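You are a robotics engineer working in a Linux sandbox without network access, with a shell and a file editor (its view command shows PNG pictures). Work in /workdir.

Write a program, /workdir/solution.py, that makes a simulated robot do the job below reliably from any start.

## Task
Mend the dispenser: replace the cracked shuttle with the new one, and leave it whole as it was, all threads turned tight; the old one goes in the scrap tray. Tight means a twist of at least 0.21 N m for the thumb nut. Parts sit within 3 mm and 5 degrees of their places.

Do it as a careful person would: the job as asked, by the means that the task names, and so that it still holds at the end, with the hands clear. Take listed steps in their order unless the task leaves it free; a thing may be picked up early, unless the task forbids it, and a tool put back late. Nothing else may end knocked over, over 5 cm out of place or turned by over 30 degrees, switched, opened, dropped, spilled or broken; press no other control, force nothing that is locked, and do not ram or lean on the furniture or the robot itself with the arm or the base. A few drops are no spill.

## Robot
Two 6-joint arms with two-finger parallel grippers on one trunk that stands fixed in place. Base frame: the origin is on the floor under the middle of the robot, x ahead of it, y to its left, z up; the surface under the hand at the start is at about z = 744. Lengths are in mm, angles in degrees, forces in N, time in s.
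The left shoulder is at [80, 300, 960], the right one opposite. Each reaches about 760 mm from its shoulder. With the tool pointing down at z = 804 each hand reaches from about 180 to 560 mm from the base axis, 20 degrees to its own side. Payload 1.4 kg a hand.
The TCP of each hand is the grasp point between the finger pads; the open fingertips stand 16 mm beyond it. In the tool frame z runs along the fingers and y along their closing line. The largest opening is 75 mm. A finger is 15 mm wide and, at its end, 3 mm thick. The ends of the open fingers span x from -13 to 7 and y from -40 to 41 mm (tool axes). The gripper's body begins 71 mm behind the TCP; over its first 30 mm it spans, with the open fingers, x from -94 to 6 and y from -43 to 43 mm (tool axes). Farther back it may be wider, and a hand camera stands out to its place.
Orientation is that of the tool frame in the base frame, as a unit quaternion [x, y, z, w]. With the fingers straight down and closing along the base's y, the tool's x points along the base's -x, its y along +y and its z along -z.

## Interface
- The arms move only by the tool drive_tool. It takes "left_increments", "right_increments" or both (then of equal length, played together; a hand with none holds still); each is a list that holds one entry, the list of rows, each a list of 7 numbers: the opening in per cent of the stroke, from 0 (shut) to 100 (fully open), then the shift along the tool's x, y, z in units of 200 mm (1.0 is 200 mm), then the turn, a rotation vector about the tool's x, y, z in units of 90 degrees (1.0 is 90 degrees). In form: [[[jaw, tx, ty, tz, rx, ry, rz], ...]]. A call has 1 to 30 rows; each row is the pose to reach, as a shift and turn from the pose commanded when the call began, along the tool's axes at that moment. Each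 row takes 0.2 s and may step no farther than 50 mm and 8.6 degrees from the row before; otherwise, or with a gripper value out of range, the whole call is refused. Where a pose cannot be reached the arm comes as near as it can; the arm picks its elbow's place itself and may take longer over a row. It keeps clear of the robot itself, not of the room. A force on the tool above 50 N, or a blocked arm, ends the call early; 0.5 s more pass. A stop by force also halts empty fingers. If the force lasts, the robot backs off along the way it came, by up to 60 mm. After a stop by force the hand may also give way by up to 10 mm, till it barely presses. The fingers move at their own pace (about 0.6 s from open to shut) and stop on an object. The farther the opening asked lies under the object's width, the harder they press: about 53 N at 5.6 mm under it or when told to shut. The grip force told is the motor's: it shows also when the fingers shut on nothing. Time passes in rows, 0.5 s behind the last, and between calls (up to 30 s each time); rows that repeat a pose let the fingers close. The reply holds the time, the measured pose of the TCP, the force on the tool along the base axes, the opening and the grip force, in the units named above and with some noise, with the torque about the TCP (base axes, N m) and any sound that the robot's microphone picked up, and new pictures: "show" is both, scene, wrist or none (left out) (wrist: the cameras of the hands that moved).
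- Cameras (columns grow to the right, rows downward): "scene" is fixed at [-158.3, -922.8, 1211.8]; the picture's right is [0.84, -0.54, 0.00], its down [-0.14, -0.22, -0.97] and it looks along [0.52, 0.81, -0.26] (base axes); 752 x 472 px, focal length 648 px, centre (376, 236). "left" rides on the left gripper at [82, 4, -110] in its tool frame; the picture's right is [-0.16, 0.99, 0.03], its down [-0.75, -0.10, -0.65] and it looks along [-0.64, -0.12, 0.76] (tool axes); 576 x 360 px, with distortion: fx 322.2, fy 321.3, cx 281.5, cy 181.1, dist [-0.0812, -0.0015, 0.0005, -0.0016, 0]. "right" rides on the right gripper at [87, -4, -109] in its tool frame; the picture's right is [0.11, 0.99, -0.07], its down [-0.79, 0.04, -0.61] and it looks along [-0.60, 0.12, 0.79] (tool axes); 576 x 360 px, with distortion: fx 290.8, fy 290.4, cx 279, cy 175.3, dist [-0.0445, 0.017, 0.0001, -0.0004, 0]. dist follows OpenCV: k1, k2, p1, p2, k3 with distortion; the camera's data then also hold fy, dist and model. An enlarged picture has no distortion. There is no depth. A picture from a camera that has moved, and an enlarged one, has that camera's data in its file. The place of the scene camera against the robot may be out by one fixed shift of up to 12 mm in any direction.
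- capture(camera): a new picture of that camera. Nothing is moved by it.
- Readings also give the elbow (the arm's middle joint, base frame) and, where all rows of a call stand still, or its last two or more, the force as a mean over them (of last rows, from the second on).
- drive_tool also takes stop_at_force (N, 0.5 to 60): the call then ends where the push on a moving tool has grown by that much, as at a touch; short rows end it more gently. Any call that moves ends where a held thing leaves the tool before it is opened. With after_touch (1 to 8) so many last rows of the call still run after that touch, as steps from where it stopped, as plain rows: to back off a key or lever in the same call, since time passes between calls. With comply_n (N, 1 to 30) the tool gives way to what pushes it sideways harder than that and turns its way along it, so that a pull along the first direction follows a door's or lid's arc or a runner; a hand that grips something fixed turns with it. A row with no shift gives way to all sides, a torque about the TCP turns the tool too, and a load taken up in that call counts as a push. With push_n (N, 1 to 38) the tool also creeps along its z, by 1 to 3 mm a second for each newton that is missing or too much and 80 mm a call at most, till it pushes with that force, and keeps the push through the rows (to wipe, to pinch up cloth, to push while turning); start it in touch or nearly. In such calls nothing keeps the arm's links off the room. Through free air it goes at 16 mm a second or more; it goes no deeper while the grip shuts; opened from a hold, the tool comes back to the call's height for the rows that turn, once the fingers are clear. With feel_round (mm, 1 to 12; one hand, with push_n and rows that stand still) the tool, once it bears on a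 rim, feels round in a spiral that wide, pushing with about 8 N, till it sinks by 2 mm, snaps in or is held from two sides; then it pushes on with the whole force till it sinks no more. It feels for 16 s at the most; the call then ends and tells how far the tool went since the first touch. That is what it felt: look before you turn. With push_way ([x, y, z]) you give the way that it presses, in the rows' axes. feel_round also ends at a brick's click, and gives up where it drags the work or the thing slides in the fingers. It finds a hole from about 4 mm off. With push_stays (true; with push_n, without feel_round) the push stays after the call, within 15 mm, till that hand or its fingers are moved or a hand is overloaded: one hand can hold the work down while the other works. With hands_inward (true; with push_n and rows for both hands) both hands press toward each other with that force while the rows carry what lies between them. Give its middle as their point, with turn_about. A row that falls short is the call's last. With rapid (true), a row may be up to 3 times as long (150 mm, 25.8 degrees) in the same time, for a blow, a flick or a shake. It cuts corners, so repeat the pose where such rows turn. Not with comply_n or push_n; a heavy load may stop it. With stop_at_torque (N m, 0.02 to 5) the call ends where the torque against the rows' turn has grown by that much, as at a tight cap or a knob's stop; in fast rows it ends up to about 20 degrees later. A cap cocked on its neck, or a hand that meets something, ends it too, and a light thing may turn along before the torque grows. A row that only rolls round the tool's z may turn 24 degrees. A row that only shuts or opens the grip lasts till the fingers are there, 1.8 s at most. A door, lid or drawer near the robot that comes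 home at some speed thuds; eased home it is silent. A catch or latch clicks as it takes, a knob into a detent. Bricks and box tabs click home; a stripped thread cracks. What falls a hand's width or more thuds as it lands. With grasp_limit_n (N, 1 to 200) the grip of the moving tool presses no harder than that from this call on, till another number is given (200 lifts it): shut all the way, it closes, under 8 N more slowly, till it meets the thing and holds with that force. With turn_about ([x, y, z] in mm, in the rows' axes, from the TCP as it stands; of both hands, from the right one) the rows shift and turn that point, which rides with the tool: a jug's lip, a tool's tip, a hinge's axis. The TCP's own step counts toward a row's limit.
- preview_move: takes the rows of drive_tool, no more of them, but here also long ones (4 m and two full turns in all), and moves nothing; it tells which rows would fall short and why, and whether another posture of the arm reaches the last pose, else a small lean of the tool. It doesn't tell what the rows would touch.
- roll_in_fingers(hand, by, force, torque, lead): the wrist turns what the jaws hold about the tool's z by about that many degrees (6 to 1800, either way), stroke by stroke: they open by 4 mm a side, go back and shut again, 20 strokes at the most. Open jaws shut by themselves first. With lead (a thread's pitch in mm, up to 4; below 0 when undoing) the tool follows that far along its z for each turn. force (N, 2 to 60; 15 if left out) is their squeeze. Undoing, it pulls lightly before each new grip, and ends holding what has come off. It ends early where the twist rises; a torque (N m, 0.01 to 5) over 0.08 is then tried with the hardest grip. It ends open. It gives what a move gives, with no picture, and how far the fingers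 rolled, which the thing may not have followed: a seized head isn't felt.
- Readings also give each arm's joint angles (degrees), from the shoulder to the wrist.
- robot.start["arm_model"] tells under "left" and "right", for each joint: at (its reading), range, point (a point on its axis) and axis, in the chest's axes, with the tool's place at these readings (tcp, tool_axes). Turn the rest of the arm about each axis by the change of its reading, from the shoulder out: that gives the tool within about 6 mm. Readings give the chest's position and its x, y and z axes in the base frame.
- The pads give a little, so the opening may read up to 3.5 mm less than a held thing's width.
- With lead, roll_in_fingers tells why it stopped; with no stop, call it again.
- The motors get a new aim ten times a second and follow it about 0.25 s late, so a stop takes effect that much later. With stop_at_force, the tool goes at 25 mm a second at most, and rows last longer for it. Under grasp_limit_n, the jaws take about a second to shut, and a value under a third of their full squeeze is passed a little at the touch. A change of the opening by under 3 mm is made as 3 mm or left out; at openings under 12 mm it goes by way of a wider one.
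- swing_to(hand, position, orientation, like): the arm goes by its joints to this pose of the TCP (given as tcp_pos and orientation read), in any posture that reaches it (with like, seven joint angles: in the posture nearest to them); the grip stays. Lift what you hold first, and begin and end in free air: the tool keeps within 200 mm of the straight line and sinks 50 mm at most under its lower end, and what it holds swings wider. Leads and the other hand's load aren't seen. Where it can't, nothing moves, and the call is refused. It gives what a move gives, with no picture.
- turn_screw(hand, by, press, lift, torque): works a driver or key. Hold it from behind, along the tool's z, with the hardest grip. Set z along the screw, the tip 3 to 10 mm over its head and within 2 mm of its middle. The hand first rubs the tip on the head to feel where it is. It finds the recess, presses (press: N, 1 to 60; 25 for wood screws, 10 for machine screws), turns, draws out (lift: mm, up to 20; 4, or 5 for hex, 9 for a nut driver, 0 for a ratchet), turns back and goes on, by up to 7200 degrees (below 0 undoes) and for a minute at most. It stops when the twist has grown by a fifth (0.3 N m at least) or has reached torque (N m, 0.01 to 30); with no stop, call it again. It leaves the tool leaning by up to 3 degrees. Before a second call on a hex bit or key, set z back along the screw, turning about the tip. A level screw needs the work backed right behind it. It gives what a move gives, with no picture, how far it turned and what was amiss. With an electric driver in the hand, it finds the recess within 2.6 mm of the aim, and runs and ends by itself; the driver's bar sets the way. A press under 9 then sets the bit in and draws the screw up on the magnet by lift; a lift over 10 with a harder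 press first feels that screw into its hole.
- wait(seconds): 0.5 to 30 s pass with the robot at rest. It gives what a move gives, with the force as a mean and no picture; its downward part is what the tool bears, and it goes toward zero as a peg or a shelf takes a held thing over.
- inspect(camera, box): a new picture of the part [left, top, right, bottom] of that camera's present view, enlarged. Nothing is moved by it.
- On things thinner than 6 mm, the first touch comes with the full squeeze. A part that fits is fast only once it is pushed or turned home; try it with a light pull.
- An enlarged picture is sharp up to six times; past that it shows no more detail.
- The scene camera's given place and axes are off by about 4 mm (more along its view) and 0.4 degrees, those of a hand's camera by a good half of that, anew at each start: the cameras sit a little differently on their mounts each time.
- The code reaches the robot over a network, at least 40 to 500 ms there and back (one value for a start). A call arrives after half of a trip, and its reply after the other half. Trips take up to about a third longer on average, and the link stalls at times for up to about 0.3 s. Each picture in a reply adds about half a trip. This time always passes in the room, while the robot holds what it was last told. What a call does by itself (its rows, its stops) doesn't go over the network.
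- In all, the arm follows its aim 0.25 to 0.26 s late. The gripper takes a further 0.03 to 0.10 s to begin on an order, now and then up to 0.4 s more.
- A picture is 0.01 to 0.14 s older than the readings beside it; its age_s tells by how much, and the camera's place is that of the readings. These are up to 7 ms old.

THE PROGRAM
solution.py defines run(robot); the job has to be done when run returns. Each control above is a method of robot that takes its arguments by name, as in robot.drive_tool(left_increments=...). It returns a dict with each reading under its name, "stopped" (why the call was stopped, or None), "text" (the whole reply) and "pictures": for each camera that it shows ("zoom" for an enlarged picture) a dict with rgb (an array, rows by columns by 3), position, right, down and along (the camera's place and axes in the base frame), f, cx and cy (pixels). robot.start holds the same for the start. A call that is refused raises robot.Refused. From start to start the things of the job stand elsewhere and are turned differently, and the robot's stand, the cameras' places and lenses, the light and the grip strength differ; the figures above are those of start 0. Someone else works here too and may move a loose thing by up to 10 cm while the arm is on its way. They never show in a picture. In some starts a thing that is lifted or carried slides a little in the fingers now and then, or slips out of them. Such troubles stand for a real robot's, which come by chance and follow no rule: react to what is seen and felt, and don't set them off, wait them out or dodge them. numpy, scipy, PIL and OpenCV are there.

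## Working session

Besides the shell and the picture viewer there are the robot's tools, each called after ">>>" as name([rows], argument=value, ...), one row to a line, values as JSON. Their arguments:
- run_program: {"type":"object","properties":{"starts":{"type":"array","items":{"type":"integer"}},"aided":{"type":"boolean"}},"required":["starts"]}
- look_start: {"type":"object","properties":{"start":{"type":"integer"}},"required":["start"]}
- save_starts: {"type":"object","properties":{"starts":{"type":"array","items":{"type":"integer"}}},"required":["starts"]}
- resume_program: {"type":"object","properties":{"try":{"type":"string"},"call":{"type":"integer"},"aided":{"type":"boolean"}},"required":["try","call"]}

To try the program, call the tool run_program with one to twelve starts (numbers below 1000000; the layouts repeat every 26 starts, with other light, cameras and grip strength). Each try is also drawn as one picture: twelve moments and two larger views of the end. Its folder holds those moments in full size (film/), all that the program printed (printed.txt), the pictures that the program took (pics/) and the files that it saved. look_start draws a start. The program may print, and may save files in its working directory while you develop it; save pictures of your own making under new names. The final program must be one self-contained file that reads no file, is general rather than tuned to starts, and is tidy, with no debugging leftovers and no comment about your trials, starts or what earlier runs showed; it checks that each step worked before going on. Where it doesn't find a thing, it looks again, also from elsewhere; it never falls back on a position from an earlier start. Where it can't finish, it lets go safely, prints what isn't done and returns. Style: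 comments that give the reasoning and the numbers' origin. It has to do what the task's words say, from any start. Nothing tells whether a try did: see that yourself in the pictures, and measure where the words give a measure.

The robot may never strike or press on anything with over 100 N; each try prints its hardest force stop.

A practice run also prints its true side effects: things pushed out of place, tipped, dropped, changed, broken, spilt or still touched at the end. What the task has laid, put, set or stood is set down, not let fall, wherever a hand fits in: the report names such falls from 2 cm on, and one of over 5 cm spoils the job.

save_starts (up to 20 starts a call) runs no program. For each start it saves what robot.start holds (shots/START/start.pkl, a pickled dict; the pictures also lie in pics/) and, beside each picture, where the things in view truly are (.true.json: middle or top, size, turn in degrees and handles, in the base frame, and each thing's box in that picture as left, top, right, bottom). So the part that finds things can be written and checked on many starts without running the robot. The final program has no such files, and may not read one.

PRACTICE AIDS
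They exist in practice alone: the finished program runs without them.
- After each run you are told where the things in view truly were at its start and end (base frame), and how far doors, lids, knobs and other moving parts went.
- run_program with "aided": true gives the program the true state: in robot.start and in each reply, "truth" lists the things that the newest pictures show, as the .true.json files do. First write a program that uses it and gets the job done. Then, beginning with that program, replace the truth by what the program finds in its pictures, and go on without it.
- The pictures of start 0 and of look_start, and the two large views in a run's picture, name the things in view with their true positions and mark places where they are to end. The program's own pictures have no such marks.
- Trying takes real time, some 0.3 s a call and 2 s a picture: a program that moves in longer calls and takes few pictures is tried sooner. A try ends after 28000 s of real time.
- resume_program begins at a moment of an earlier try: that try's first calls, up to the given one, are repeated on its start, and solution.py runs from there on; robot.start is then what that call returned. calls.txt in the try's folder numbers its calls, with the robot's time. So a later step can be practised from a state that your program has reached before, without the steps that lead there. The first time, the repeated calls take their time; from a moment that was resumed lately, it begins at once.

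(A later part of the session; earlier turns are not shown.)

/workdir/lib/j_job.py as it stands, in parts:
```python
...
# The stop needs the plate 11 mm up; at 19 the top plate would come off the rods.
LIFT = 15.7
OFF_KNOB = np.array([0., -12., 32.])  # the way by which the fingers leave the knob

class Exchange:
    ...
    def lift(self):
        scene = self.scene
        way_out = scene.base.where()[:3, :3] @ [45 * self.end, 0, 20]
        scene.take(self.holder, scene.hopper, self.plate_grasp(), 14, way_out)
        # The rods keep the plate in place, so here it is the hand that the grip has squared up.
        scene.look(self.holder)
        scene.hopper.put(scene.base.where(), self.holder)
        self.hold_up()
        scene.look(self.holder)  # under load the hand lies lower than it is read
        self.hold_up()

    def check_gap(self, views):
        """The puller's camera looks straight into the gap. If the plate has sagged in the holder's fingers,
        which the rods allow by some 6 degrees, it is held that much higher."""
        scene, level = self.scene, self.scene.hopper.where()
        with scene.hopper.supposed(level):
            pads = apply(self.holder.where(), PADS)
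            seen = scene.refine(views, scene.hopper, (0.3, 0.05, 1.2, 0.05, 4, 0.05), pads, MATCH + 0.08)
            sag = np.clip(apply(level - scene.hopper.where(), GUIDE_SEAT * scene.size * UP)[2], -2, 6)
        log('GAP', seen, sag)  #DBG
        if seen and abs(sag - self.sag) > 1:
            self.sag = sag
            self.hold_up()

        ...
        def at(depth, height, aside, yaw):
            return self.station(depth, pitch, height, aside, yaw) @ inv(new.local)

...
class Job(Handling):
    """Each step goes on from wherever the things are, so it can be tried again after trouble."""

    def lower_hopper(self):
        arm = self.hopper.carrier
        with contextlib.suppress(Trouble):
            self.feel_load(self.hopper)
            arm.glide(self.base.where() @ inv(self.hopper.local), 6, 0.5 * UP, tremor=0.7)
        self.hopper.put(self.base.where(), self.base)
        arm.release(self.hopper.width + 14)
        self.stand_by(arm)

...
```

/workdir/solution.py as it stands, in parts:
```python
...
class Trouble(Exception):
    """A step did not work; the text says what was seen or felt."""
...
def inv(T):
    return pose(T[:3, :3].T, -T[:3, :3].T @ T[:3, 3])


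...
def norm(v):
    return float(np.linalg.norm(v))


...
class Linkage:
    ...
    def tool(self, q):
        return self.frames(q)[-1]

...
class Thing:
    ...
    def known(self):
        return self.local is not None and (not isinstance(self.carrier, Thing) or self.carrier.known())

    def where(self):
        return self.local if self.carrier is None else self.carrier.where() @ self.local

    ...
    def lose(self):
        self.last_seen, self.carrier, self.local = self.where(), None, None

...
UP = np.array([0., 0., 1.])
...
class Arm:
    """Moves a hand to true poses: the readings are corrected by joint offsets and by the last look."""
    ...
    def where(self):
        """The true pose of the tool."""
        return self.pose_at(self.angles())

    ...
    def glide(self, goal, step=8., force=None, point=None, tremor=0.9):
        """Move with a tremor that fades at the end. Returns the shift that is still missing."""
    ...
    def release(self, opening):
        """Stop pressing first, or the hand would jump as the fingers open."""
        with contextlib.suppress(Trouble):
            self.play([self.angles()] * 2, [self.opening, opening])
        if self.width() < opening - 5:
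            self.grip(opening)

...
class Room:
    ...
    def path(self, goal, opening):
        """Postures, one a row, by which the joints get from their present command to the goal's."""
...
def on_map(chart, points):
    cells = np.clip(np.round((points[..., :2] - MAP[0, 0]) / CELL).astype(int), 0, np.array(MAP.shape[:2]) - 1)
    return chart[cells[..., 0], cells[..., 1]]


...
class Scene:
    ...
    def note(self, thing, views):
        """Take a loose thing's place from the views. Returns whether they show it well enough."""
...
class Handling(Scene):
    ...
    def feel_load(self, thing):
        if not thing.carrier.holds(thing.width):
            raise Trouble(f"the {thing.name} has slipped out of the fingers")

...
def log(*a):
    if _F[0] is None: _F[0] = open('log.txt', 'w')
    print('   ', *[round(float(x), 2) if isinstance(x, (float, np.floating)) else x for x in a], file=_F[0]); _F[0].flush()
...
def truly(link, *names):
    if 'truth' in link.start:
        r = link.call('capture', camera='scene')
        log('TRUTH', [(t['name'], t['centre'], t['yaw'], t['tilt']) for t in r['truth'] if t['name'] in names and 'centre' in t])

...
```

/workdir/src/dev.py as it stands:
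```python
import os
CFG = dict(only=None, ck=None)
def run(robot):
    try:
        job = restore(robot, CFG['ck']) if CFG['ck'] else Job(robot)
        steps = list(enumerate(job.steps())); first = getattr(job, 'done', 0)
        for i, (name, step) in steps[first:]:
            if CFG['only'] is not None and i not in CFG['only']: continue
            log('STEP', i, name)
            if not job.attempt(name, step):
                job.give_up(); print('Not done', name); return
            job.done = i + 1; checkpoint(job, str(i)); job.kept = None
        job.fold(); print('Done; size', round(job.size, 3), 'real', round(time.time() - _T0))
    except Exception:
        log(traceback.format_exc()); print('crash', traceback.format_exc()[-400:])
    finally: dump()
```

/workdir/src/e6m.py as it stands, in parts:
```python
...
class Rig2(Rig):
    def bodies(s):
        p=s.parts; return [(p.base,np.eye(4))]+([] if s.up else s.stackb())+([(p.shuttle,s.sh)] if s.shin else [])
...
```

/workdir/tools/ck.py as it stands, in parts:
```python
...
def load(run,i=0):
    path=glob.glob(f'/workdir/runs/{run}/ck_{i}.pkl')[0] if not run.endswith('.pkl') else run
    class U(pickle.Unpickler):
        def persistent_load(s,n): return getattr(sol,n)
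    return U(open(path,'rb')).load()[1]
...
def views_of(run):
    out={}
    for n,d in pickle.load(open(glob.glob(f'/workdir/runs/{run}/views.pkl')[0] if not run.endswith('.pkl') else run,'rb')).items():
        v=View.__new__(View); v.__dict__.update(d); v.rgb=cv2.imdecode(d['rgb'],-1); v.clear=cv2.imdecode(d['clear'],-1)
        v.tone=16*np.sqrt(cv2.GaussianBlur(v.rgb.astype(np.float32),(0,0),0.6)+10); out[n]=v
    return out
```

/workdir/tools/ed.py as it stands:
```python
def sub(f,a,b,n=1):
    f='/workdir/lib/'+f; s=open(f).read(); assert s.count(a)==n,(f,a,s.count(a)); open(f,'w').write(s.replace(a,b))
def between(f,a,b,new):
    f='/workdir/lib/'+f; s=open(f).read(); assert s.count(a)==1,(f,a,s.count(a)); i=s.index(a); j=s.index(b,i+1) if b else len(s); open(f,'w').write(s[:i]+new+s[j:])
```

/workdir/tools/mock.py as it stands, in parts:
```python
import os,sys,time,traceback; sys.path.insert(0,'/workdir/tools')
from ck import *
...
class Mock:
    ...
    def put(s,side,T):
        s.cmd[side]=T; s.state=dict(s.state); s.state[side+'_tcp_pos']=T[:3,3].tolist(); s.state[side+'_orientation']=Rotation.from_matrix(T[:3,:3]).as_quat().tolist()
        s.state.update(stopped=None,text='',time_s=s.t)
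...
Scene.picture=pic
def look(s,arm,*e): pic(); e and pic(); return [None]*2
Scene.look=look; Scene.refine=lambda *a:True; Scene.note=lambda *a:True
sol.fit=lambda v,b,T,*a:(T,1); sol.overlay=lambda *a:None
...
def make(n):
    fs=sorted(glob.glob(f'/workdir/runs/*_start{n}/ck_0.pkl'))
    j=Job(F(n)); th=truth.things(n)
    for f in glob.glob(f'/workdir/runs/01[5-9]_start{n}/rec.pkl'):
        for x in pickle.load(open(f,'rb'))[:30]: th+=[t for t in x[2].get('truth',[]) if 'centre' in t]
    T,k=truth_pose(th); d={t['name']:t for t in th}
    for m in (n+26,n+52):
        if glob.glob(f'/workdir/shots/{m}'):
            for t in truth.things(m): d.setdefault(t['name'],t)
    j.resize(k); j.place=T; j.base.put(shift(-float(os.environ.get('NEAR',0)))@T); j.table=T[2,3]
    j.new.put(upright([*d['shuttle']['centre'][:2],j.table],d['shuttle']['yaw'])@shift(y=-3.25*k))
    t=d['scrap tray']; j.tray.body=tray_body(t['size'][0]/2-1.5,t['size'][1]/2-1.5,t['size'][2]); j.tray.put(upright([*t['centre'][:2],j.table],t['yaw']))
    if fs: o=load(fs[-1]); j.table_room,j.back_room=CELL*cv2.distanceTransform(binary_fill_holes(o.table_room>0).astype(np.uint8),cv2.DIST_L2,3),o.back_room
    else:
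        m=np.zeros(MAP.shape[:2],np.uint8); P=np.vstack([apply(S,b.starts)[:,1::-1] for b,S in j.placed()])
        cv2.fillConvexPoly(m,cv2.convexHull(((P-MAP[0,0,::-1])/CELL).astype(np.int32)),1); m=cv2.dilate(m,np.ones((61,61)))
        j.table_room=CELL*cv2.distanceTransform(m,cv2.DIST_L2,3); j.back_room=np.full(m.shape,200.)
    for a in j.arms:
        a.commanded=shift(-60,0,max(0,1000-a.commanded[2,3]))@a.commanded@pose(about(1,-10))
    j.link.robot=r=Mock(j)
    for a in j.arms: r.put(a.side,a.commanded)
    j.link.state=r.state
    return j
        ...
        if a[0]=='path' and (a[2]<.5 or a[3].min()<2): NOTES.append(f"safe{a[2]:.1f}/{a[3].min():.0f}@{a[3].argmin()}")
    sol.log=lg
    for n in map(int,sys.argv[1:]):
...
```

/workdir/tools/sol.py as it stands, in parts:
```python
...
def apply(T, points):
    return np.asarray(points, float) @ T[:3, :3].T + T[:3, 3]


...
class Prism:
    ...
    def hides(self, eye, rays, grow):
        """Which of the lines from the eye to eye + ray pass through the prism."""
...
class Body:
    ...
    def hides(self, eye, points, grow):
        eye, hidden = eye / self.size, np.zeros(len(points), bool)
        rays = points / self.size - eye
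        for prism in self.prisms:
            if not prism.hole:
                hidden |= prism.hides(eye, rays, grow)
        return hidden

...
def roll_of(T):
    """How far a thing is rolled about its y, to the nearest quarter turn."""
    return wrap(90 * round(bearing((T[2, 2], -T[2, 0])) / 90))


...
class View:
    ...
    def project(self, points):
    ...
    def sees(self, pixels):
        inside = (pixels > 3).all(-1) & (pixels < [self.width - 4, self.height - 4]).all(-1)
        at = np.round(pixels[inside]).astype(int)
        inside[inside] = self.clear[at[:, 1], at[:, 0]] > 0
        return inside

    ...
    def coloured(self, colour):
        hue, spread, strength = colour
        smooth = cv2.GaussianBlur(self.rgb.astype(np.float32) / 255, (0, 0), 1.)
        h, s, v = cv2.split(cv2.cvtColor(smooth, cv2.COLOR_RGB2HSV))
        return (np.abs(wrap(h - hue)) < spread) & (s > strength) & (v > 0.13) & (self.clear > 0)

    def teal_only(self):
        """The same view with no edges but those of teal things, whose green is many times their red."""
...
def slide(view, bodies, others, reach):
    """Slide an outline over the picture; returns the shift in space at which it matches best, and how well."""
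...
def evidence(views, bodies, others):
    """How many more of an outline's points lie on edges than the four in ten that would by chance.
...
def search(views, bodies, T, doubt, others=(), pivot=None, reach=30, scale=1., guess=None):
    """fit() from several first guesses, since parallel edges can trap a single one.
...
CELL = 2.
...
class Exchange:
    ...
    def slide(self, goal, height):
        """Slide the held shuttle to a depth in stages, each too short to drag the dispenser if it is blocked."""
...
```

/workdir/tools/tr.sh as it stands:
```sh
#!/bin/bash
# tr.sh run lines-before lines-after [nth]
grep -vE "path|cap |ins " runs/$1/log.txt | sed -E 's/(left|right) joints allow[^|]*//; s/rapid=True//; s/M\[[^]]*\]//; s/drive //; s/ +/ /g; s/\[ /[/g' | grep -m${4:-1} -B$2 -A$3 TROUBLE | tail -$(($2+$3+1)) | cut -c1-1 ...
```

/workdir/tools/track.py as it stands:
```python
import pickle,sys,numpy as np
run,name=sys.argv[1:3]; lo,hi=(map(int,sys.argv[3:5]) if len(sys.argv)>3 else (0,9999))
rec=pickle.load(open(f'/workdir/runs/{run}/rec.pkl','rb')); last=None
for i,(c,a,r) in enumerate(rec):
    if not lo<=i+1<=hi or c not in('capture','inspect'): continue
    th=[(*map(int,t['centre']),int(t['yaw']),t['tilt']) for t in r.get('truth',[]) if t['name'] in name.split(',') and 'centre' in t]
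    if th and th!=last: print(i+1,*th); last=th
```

View /tmp/v.png

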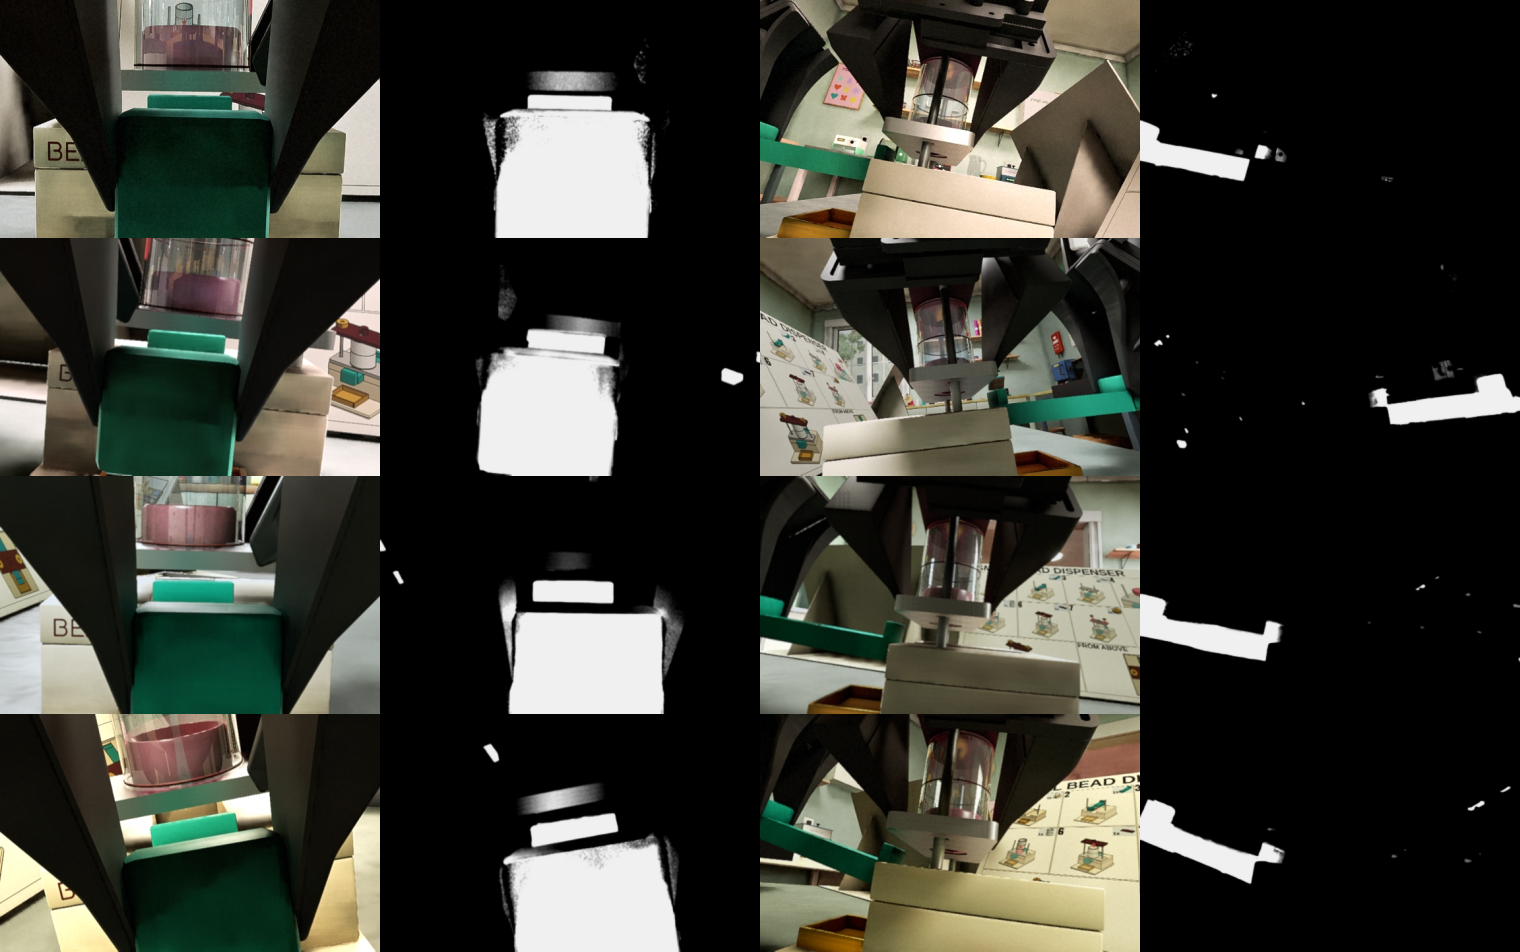

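```bash
cd /workdir && python3 - <<'E'
s=open('tools/mock.py').read()
s=s.replace("return [None]*2","return [Dummy()]*2").replace("def look(s,arm","class Dummy:\n    def teal_only(s): return s\ndef look(s,arm")
s=s.replace("Scene.refine=lambda *a:True","Scene.refine=lambda *a,**k:True")
s=s.replace("    for a in j.arms:\n        a.commanded=shift","    j.table_room=j.table_room-CELL*cv2.distanceTransform((j.table_room<=0).astype(np.uint8),cv2.DIST_L2,3)\n    for a in j.arms:\n        a.commanded=shift")
s=s.replace("fs=sorted(glob.glob(f'/workdir/runs/*_start{n}/ck_0.pkl'))","fs=sorted(f for f in glob.glob('/workdir/runs/0[12]*_start*/ck_0.pkl') if int(f.split('start')[1].split('/')[0])%26==n)")
s=s.replace("    sol.log=lg","        if a[0]=='path' and (a[5] or a[4]>3): NOTES.append(f\"{'L' if a[5] else 'r'}{a[4]:.1f}/{a[2]:.1f}\")\n        if a[0]=='NOSE': NOTES.append(f'yaw{a[1]}')\n    sol.log=lg")
open('tools/mock.py','w').write(s)
E
(timeout 570 python3 tools/mock.py 0 2 4 6 8 10 12 18 24 > /tmp/m1.txt 2>&1 & timeout 570 python3 tools/mock.py 1 3 5 7 15 17 23 25 > /tmp/m2.txt 2>&1; wait); cat /tmp/m1.txt /tmp/m2.txt
```

```text
0 ok sim 517s calls 187 pics 54 cpu 9 slack 8 Nl25/160 Nl33/130 X1.00l-1/66/0 P0.79r45 L1.0/1.0 X1.00l-1/66/0 P0.57l26r L0.3/1.0 P0.87r45 L0.5/1.0 yaw-10
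2 ok sim 494s calls 181 pics 52 cpu 12 slack 8 Nl33/130 Nl25/150 X0.96r1/66/0 P0.55l48r L0.3/0.9 P0.77r37 L1.1/1.0 X0.96r1/66/0 P0.83l48 L1.3/0.9 yaw10
4 ok sim 512s calls 181 pics 54 cpu 10 slack 8 Nl25/160 Nl25/160 X0.62r1/66/0 P0.60l48 L1.7/1.0 X0.62r1/66/0 P0.51r12r L0.5/1.0 P0.64l48 L1.0/0.9 yaw10
6 ok sim 515s calls 188 pics 54 cpu 10 slack 7 Nl25/150 Nl41/110 X1.00l-1/66/0 P1.00r48 L0.8/1.0 X1.00l-1/66/0 P0.66l12r L0.5/1.0 P0.85r45 L0.3/0.9 yaw-10
8 ok sim 508s calls 181 pics 53 cpu 10 slack 8 Nl25/160 Nl25/160 X0.69l-1/66/0 P0.80r42 L1.0/1.0 X0.69l-1/66/0 P0.60l42r L0.4/1.0 P0.76r42 L0.7/1.0 yaw10
10 ok sim 545s calls 203 pics 57 cpu 21 slack 7 Nl25/130 Nl33/140 X1.00r1/66/0 P0.49l48r L0.5/1.0 P0.70r37 L3.2/1.0 X1.00r1/66/0 P0.60r26r L0.6/0.8 P0.82l48 L1.7/1.0 yaw10
12 ok sim 489s calls 183 pics 55 cpu 16 slack 5 Nl25/160 Nl25/160 X0.34r1/66/36 P0.83l50 L4.0/1.0 X0.34r1/66/0 P0.38l12r L0.5/1.0 P0.48l45 L1.3/1.0 yaw-10
18 ok sim 536s calls 199 pics 56 cpu 21 slack 8 Nl33/130 Nl25/160 X0.97r1/66/0 P0.85l48 L3.7/1.0 X0.97r1/66/0 P0.43l37r L1.6/1.0 P0.64r42r L0.4/1.0 P0.82l45 L3.5/1.0 yaw10
24 ok sim 507s calls 184 pics 54 cpu 14 slack 8 Nl33/130 Nl25/160 X0.89r1/61/0 P0.76l48 L1.6/1.0 X1.00r1/66/0 P0.68r12r L0.2/1.0 P0.86l45 L1.0/0.9 yaw10
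1 ok sim 548s calls 206 pics 60 cpu 23 slack 5 Nl25/160 Nl25/150 X0.96r1/66/0 P0.50l48r L2.3/0.9 P0.77r37 L0.5/1.0 X0.96r1/66/0 P0.23l47r L0.3/1.0 P0.64l12r L0.5/1.0 P0.83l45 L1.8/1.0 yaw10
3 ok sim 476s calls 171 pics 51 cpu 3 slack 8 Nl25/160 Nl33/130 X1.00l-1/66/0 P0.64r48 L1.4/1.0 X1.00l-1/66/0 P0.88r45 L1.3/1.0 yaw10
5 ok sim 494s calls 181 pics 54 cpu 13 slack 8 Nl25/160 Nl25/160 X0.97r1/66/0 P0.44l48r L1.9/1.0 P0.77r37 L0.8/1.0 X0.97r1/66/0 P0.69l42 L2.9/0.9 yaw10
7 ok sim 489s calls 177 pics 51 cpu 5 slack 6 Nl25/140 Nl33/120 X1.00r1/61/0 P0.86l48 L1.4/1.0 X1.00r1/66/0 P0.91l45 L1.4/1.0 yaw10
15 ok sim 453s calls 164 pics 52 cpu 4 slack 8 Nl25/160 Nl25/160 X0.61l-1/66/24 P0.84r44 L1.5/1.0 X0.68l-1/66/0 P0.73r42 safe1.0/-8@3 L1.6/1.0 yaw10
17 ok sim 524s calls 183 pics 54 cpu 17 slack 8 Nl25/160 Nl25/160 X0.71r1/66/0 P0.43l48r L0.7/1.0 P0.61r37 L2.7/1.0 X0.71r1/66/0 P0.69l48 L1.6/0.9 yaw-10
23 ok sim 492s calls 179 pics 55 cpu 11 slack 7 Nl25/160 Nl25/160 X0.63r1/66/12 P1.00l50 L1.4/1.0 X0.65r1/66/0 P0.55r12r L0.5/1.0 P0.69l48 safe1.0/-2@3 L0.8/1.0 yaw-10
25 ok sim 521s calls 193 pics 57 cpu 21 slack 8 Nl25/160 Nl25/160 X1.00r1/66/0 P0.53l48r L0.4/1.0 P0.77r37 L0.9/1.0 X1.00r1/66/0 P0.55l37r L0.2/1.0 P0.88l45 L1.8/0.9 yaw10
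```

```bash
cd /workdir && python3 - <<'E'
import pickle
rec=pickle.load(open('runs/022_start122/rec.pkl','rb'))
print([t for t in rec[20][2].get('truth',[]) if 'nut' in t['name']] or [t for r in rec[:40] for t in r[2].get('truth',[]) if 'nut' in t['name']][:2])
E
for x in "020_start110 232 262" "020_start112 66 95" "022_start122 74 100"; do set -- $x; echo == $1; python3 tools/track.py $1 "thumb nut,thumb nut 2,thumb nut 1,top plate" $2 $3 | head -6; bash tools/tr.sh $1 4 1 1 | cut -c1-110; done; bash tools/tr.sh 023_start126 6 16 1 | cut -c1-110
```

```text
[{'name': 'thumb nut', 'centre': [575.0, 238.0, 893.0], 'size': [23.0, 23.0, 14.0], 'yaw': -165.0, 'tilt': 0, 'foot_top_z': [886.0, 900.0]}, {'name': 'thumb nut', 'centre': [485.0, 214.0, 893.0], 'size': [23.0, 23.0, 14.0], 'yaw': -165.0, 'tilt': 0, 'foot_top_z': [886.0, 900.0]}]
== 020_start110
233 (535, 96, 882, -65, 0) (525, 121, 887, 108, 0) (546, 75, 887, 121, 0)
243 (535, 96, 882, -65, 0) (114, 139, 0, -104, 180) (546, 75, 887, 121, 0)
 #236 L 2r t536.8 p[517.4,121.6,924.2] F[-2.0,0.4,-1.2] w22.4 g54.1 
 #237 L 1r t537.9 p[509.1,138.2,928.9] F[7.8,-4.0,1.7] w23.7 g0.0 
 #238 L 7r t539.0 p[507.1,137.2,928.1] F[-2.3,1.2,-0.7] w0.0 g40.4 stopped in row 1 (left hand): the held thin
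 #239 swing L like=[18.8, 32.6, 0.0, 75.2, 47.4, 82.8, -13.9] t540.0 p[507.3,137.1,928.2] F[2.1,-0.5,0.2] w0.0
 TROUBLE putting back the first nut the left arm stopped: stopped in row 1 (left hand): the held thing left th
 #240 L 2r t541.5 p[507.3,137.1,928.1] F[0.6,0.5,0.0] w40.0 g0.0 
== 020_start112
74 (458, 184, 903, -62, 0) (139, 132, 54, -172, 180) (482, 138, 909, -62, 0)
 PULL 6.49 9.13
 #69 L 1r t156.1 p[428.4,226.7,946.7] F[-2.2,1.4,-2.0] w24.6 g59.5 
 #70 L 12r t158.2 p[402.6,215.9,945.9] F[0.0,-0.8,0.0] w0.0 g42.3 heard: thud, thud | stopped in row 6 (left h
 #71 swing L like=[14.8, 15.4, 0.0, 93.9, 59.6, 100.8, 35.3] t158.9 p[402.6,215.9,945.9] F[0.1,-0.6,-0.1] w0.0
 TROUBLE taking off the first nut the left arm stopped: stopped in row 6 (left hand): the held thing left the 
 #72 L 2r t160.1 p[402.5,215.7,945.9] F[-0.3,-0.05,-0.3] w40.0 g0.0 
== 022_start122
83 (525, 229, 888, -161, 0) (569, 244, 898, -91, 0) (481, 213, 893, -161, 0)
88 (525, 229, 888, -161, 0) (569, 244, 898, -92, 0) (481, 213, 893, -161, 0)
92 (525, 229, 888, -161, 0) (569, 244, 904, -92, 0) (481, 213, 893, -161, 0)
100 (525, 229, 888, -161, 0) (550, 239, 893, -92, 0) (481, 213, 893, -161, 0)
 #77 L 2r t177.1 p[566.5,238.3,909.6] F[-5.0,1.1,-7.4] w22.3 g50.9 
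 PULL 6.3 1.71
 #78 L 15r t181.0 p[579.3,230.0,919.1] F[-4.8,0.5,-1.1] w0.0 g36.0 stopped in row 13 (left hand): the held thi
 #79 swing L like=[10.0, 36.0, 0.0, 75.2, 34.9, 101.2, 14.7] t181.7 p[578.8,230.8,919.1] F[-3.1,0.4,-1.7] w0.0
 TROUBLE taking off the first nut the left arm stopped: stopped in row 13 (left hand): the held thing left the
 #80 L 2r t182.9 p[581.3,228.5,920.2] F[-0.1,0.2,-0.6] w39.9 g0.1 
 #120 L 11r t297.0 p[509.5,98.5,920.2] F[-2.29,0.54,-0.6] w22.7 g56.7 
 twist 0.05
 #121 L 2r t298.0 p[511.0,97.1,927.4] F[3.8,-0.8,-0.4] w22.7 g56.7 
 PULL 5.61 7.36
 #122 L 2r t299.8 p[514.1,101.3,938.1] F[0.2,-0.1,-1.1] w0.0 g32.2 stopped in row 2 (left hand): the held thin
 #123 swing L like=[20.1, 46.8, 0.0, 48.3, 70.6, 68.1, -51.3] t300.6 p[514.1,101.8,938.0] F[-1.5,0.7,-0.9] w0.
 TROUBLE taking off the second nut the left arm stopped: stopped in row 2 (left hand): the held thing left the
 #124 L 2r t302.0 p[514.1,102.1,938.1] F[-0.3,0.0,0.4] w40.0 g0.0 
 #125 L 2r t302.9 p[513.0,103.5,968.8] F[-14.0,4.2,-4.2] w40.0 g0.0 
 NUTHAND left 33 -95.79 44.21
 #126 L 4r t304.8 p[507.0,98.5,946.3] F[7.1,-2.8,2.7] w40.0 g0.1 
 look left 0.93 res [-1.32 0.64 -2.41 0.19 0.42 -0.67] moved [1.77 0.67]
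 refine thumb nut 0.93 [0.2 -0.1 -0.15 -0.05 0.19 0. ]
 RISE 5.46
 #128 L 1r t305.8 p[504.6,98.4,937.9] F[2.8,-0.3,1.6] w40.0 g0.0 
 #129 L 8r t308.0 p[505.0,97.8,917.4] F[-0.1,0.6,-0.1] w40.0 g0.1 
 glide miss [0.3 0.5 -0.79 0.03 -0.01 -0.16]
 #130 L 7r t310.2 p[505.2,97.8,916.3] F[3.7,-0.6,5.7] w23.0 g56.8 
 twist -0.43
 #131 L 1r t310.9 p[506.4,98.4,917.4] F[4.0,-1.8,0.8] w22.7 g56.7 
 look left 0.88 res [-1.51 -0.86 -2.78 0.4 -0.2 -0.39] moved [1.03 0.39]
 refine thumb nut 0.93 [0.02 0.01 0.02 0.08 -0.04 0. ]
 RISE 5.5
```

```bash
cd /workdir && cat > /tmp/e3.py <<'E'
import sys; sys.path.insert(0,'/workdir/tools')
from ed import *
between('j_job.py','    def lower_hopper','        arm.release(self.hopper','''    def lower_hopper(self):
        arm, propped = self.hopper.carrier, False
        with contextlib.suppress(Trouble):
            self.feel_load(self.hopper)
            # It comes to rest on the stop if a shuttle has slipped from the fingers half way.
            propped = arm.glide(self.base.where() @ inv(self.hopper.local), 6, 0.5 * UP, tremor=0.7)[2] < -STOP / 2
        self.hopper.put(self.at(z=STOP * propped), self.base)
''')
sub('j_job.py','LIFT = 15.7\n','STOP, LIFT = 11., 15.7\n')
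sub('j_job.py','''        way_out = scene.base.where()[:3, :3] @ [45 * self.end, 0, 20]
''','''        way_out, rest = scene.base.where()[:3, :3] @ [45 * self.end, 0, 20], scene.hopper.local
''')
sub('j_job.py','scene.hopper.put(scene.base.where(), self.holder)','scene.hopper.put(scene.base.where() @ rest, self.holder)')
sub('j_job.py','''        scene, level = self.scene, self.scene.hopper.where()
''','''        scene, level = self.scene, self.scene.hopper.where()
        scene.feel_load(scene.hopper)
''')
E
python3 /tmp/e3.py; cat > src/dropper.py <<'E'
# practice harness only: lets a carried thing go at random, to exercise the recovery
_play, _init, _D = Arm.play, Job.__init__, {}
def _new_init(self, robot):
    _init(self, robot); _D['job'] = self
    _D['rng'] = rng = np.random.default_rng(int(abs(sum(robot.start['left_tcp_pos']) * 10)))
    _D['left'] = {k: list(rng.uniform(*v[:2], v[2])) for k, v in CFG['drops'].items()}
def _new_play(self, postures, openings=None, **options):
    job = _D['job']; load = next((t for t in job.things if t.carrier is self), None)
    left = load and _D['left'].get(load.name)
    if left and openings is None and self.opening == 0:
        p = self.commanded[:3, 3]
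        for k, q in enumerate(postures):
            n = self.linkage.tool(q)[:3, 3]; left[0] -= norm(n - p) * (0.3 if self.way_out is not None else 1); p = n
            if left[0] < 0:
                left.pop(0)
                _play(self, postures[:k + 1] + [q] * 4, [0] * k + [load.width + 8] * 4 + [0])
                log('DROP', load.name, (inv(job.base.where()) @ load.where())[:3, 3], 'room', on_map(job.table_room, load.where()[:3, 3]))
                truly(job.link, 'dispenser base', load.name.replace('new ', ''))
                raise Trouble('test drop')
    return _play(self, postures, openings, **options)
Arm.play, Job.__init__ = _new_play, _new_init
E
cat > /tmp/cfg2.py <<'E'
CFG['only']=[0,1,2,3,4]
CFG['drops']={'cracked shuttle':(80,600,1),'new shuttle':(40,550,2)}
E
python3 tools/build.py mod && python3 tools/mock.py 3 && python3 tools/build.py dev src/dev.py /tmp/cfg2.py src/dropper.py && python3 -c "import ast;ast.parse(open('solution.py').read())"; cat > tools/lies.py <<'E'
import sys,time; sys.path.insert(0,'/workdir/tools')
from ck import *
for run,ck,ns in (('023_start127',3,None),('023_start111',3,(187,189,191)),('023_start111',3,(194,)),('023_start111',3,(180,))):
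    j=load(run,ck); V=views_of(run); j.tray_measures=None
    if ns is None: ns=sorted(n for n in V if n>190)[:3]
    if len(ns)>1: j.new.lose()
    t=time.time(); print(run,ns,j.note(j.new,[V[n] for n in ns]), j.new.known() and roll_of(j.new.where()),time.time()-t); del V
E
python3 tools/lies.py
```

```text
3 ok sim 476s calls 171 pics 51 cpu 4 slack 8 Nl25/160 Nl33/130 X1.00l-1/66/0 P0.64r48 L1.4/1.0 X1.00l-1/66/0 P0.88r45 L1.3/1.0 yaw10
    note new shuttle 0.96 (array([419.95,   0.59, 771.39]), 84.1520473528129)
    votes [ 94.  62. 203.  61.  83.  63. 155.  44.]
023_start127 [195, 197, 199] True -180 1.6935560703277588
    note new shuttle 0.98 (array([409.69, -13.28, 732.56]), -143.7426813492937)
    votes [341.  74. 218. 128. 240. 102. 212.  96.]
023_start111 (187, 189, 191) True 0 1.996640920639038
    note new shuttle 0.62 (array([396.43, -10.68, 767.65]), 28.037358711548087)
    votes [75. 40. 68. 44. 13. 19. 59. 21.]
023_start111 (194,) True 0 0.7439241409301758
    note new shuttle 0.0 None
023_start111 (180,) False 0 0.06187748908996582
```

```bash
cd /workdir && cat > /tmp/e4.py <<'E'
import sys; sys.path.insert(0,'/workdir/tools')
from ed import *
between('f_find.py','    The first of the bodies has','def from_above','''    It has to keep about the guess's height. The first of the bodies has to be well in view, and to show
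    the colour if one is given.
    """
    ranked = []
    for T in guesses:
        step, match = slide(view, [(b, T @ P) for b, P in bodies], others, reach)
        ranked.append((match, T, step @ T))
    best = 0., None, 0.
    for _, guess, moved in sorted(ranked, key=lambda entry: -entry[0])[:8]:
        T, share = search([view], bodies, guess, doubt, others, reach=8, guess=moved)
        dots = apply(T @ bodies[0][1], bodies[0][0].dots)
        dots += 0.2 * (dots.mean(0) - dots)
        shown = view.sees(view.project(dots))
        for body, P in others:
            shown &= ~body.hides(apply(inv(P), view.camera[:3, 3]), apply(inv(P), dots), 0.)
        columns, rows = np.round(view.project(dots[shown])).astype(int).T
        weight = evidence([view], [(b, T @ P) for b, P in bodies], others)
        if (weight > best[0] and abs(T[2, 3] - guess[2, 3]) < 10 + 2 * doubt[2] and shown.mean() > 0.4
                and (not colour or view.coloured(colour)[rows, columns].mean() > 0.3)):
            best = weight, T, share
    return best[1:]


''')
E
python3 /tmp/e4.py; python3 tools/build.py mod && python3 tools/lies.py | tail -4 && python3 tools/build.py dev src/dev.py /tmp/cfg2.py src/dropper.py
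```

```text
    votes [75. 40. 68. 44. 13. 19. 59. 21.]
023_start111 (194,) True 0 0.8162989616394043
    note new shuttle 0.0 None
023_start111 (180,) False 0 0.06680703163146973
```

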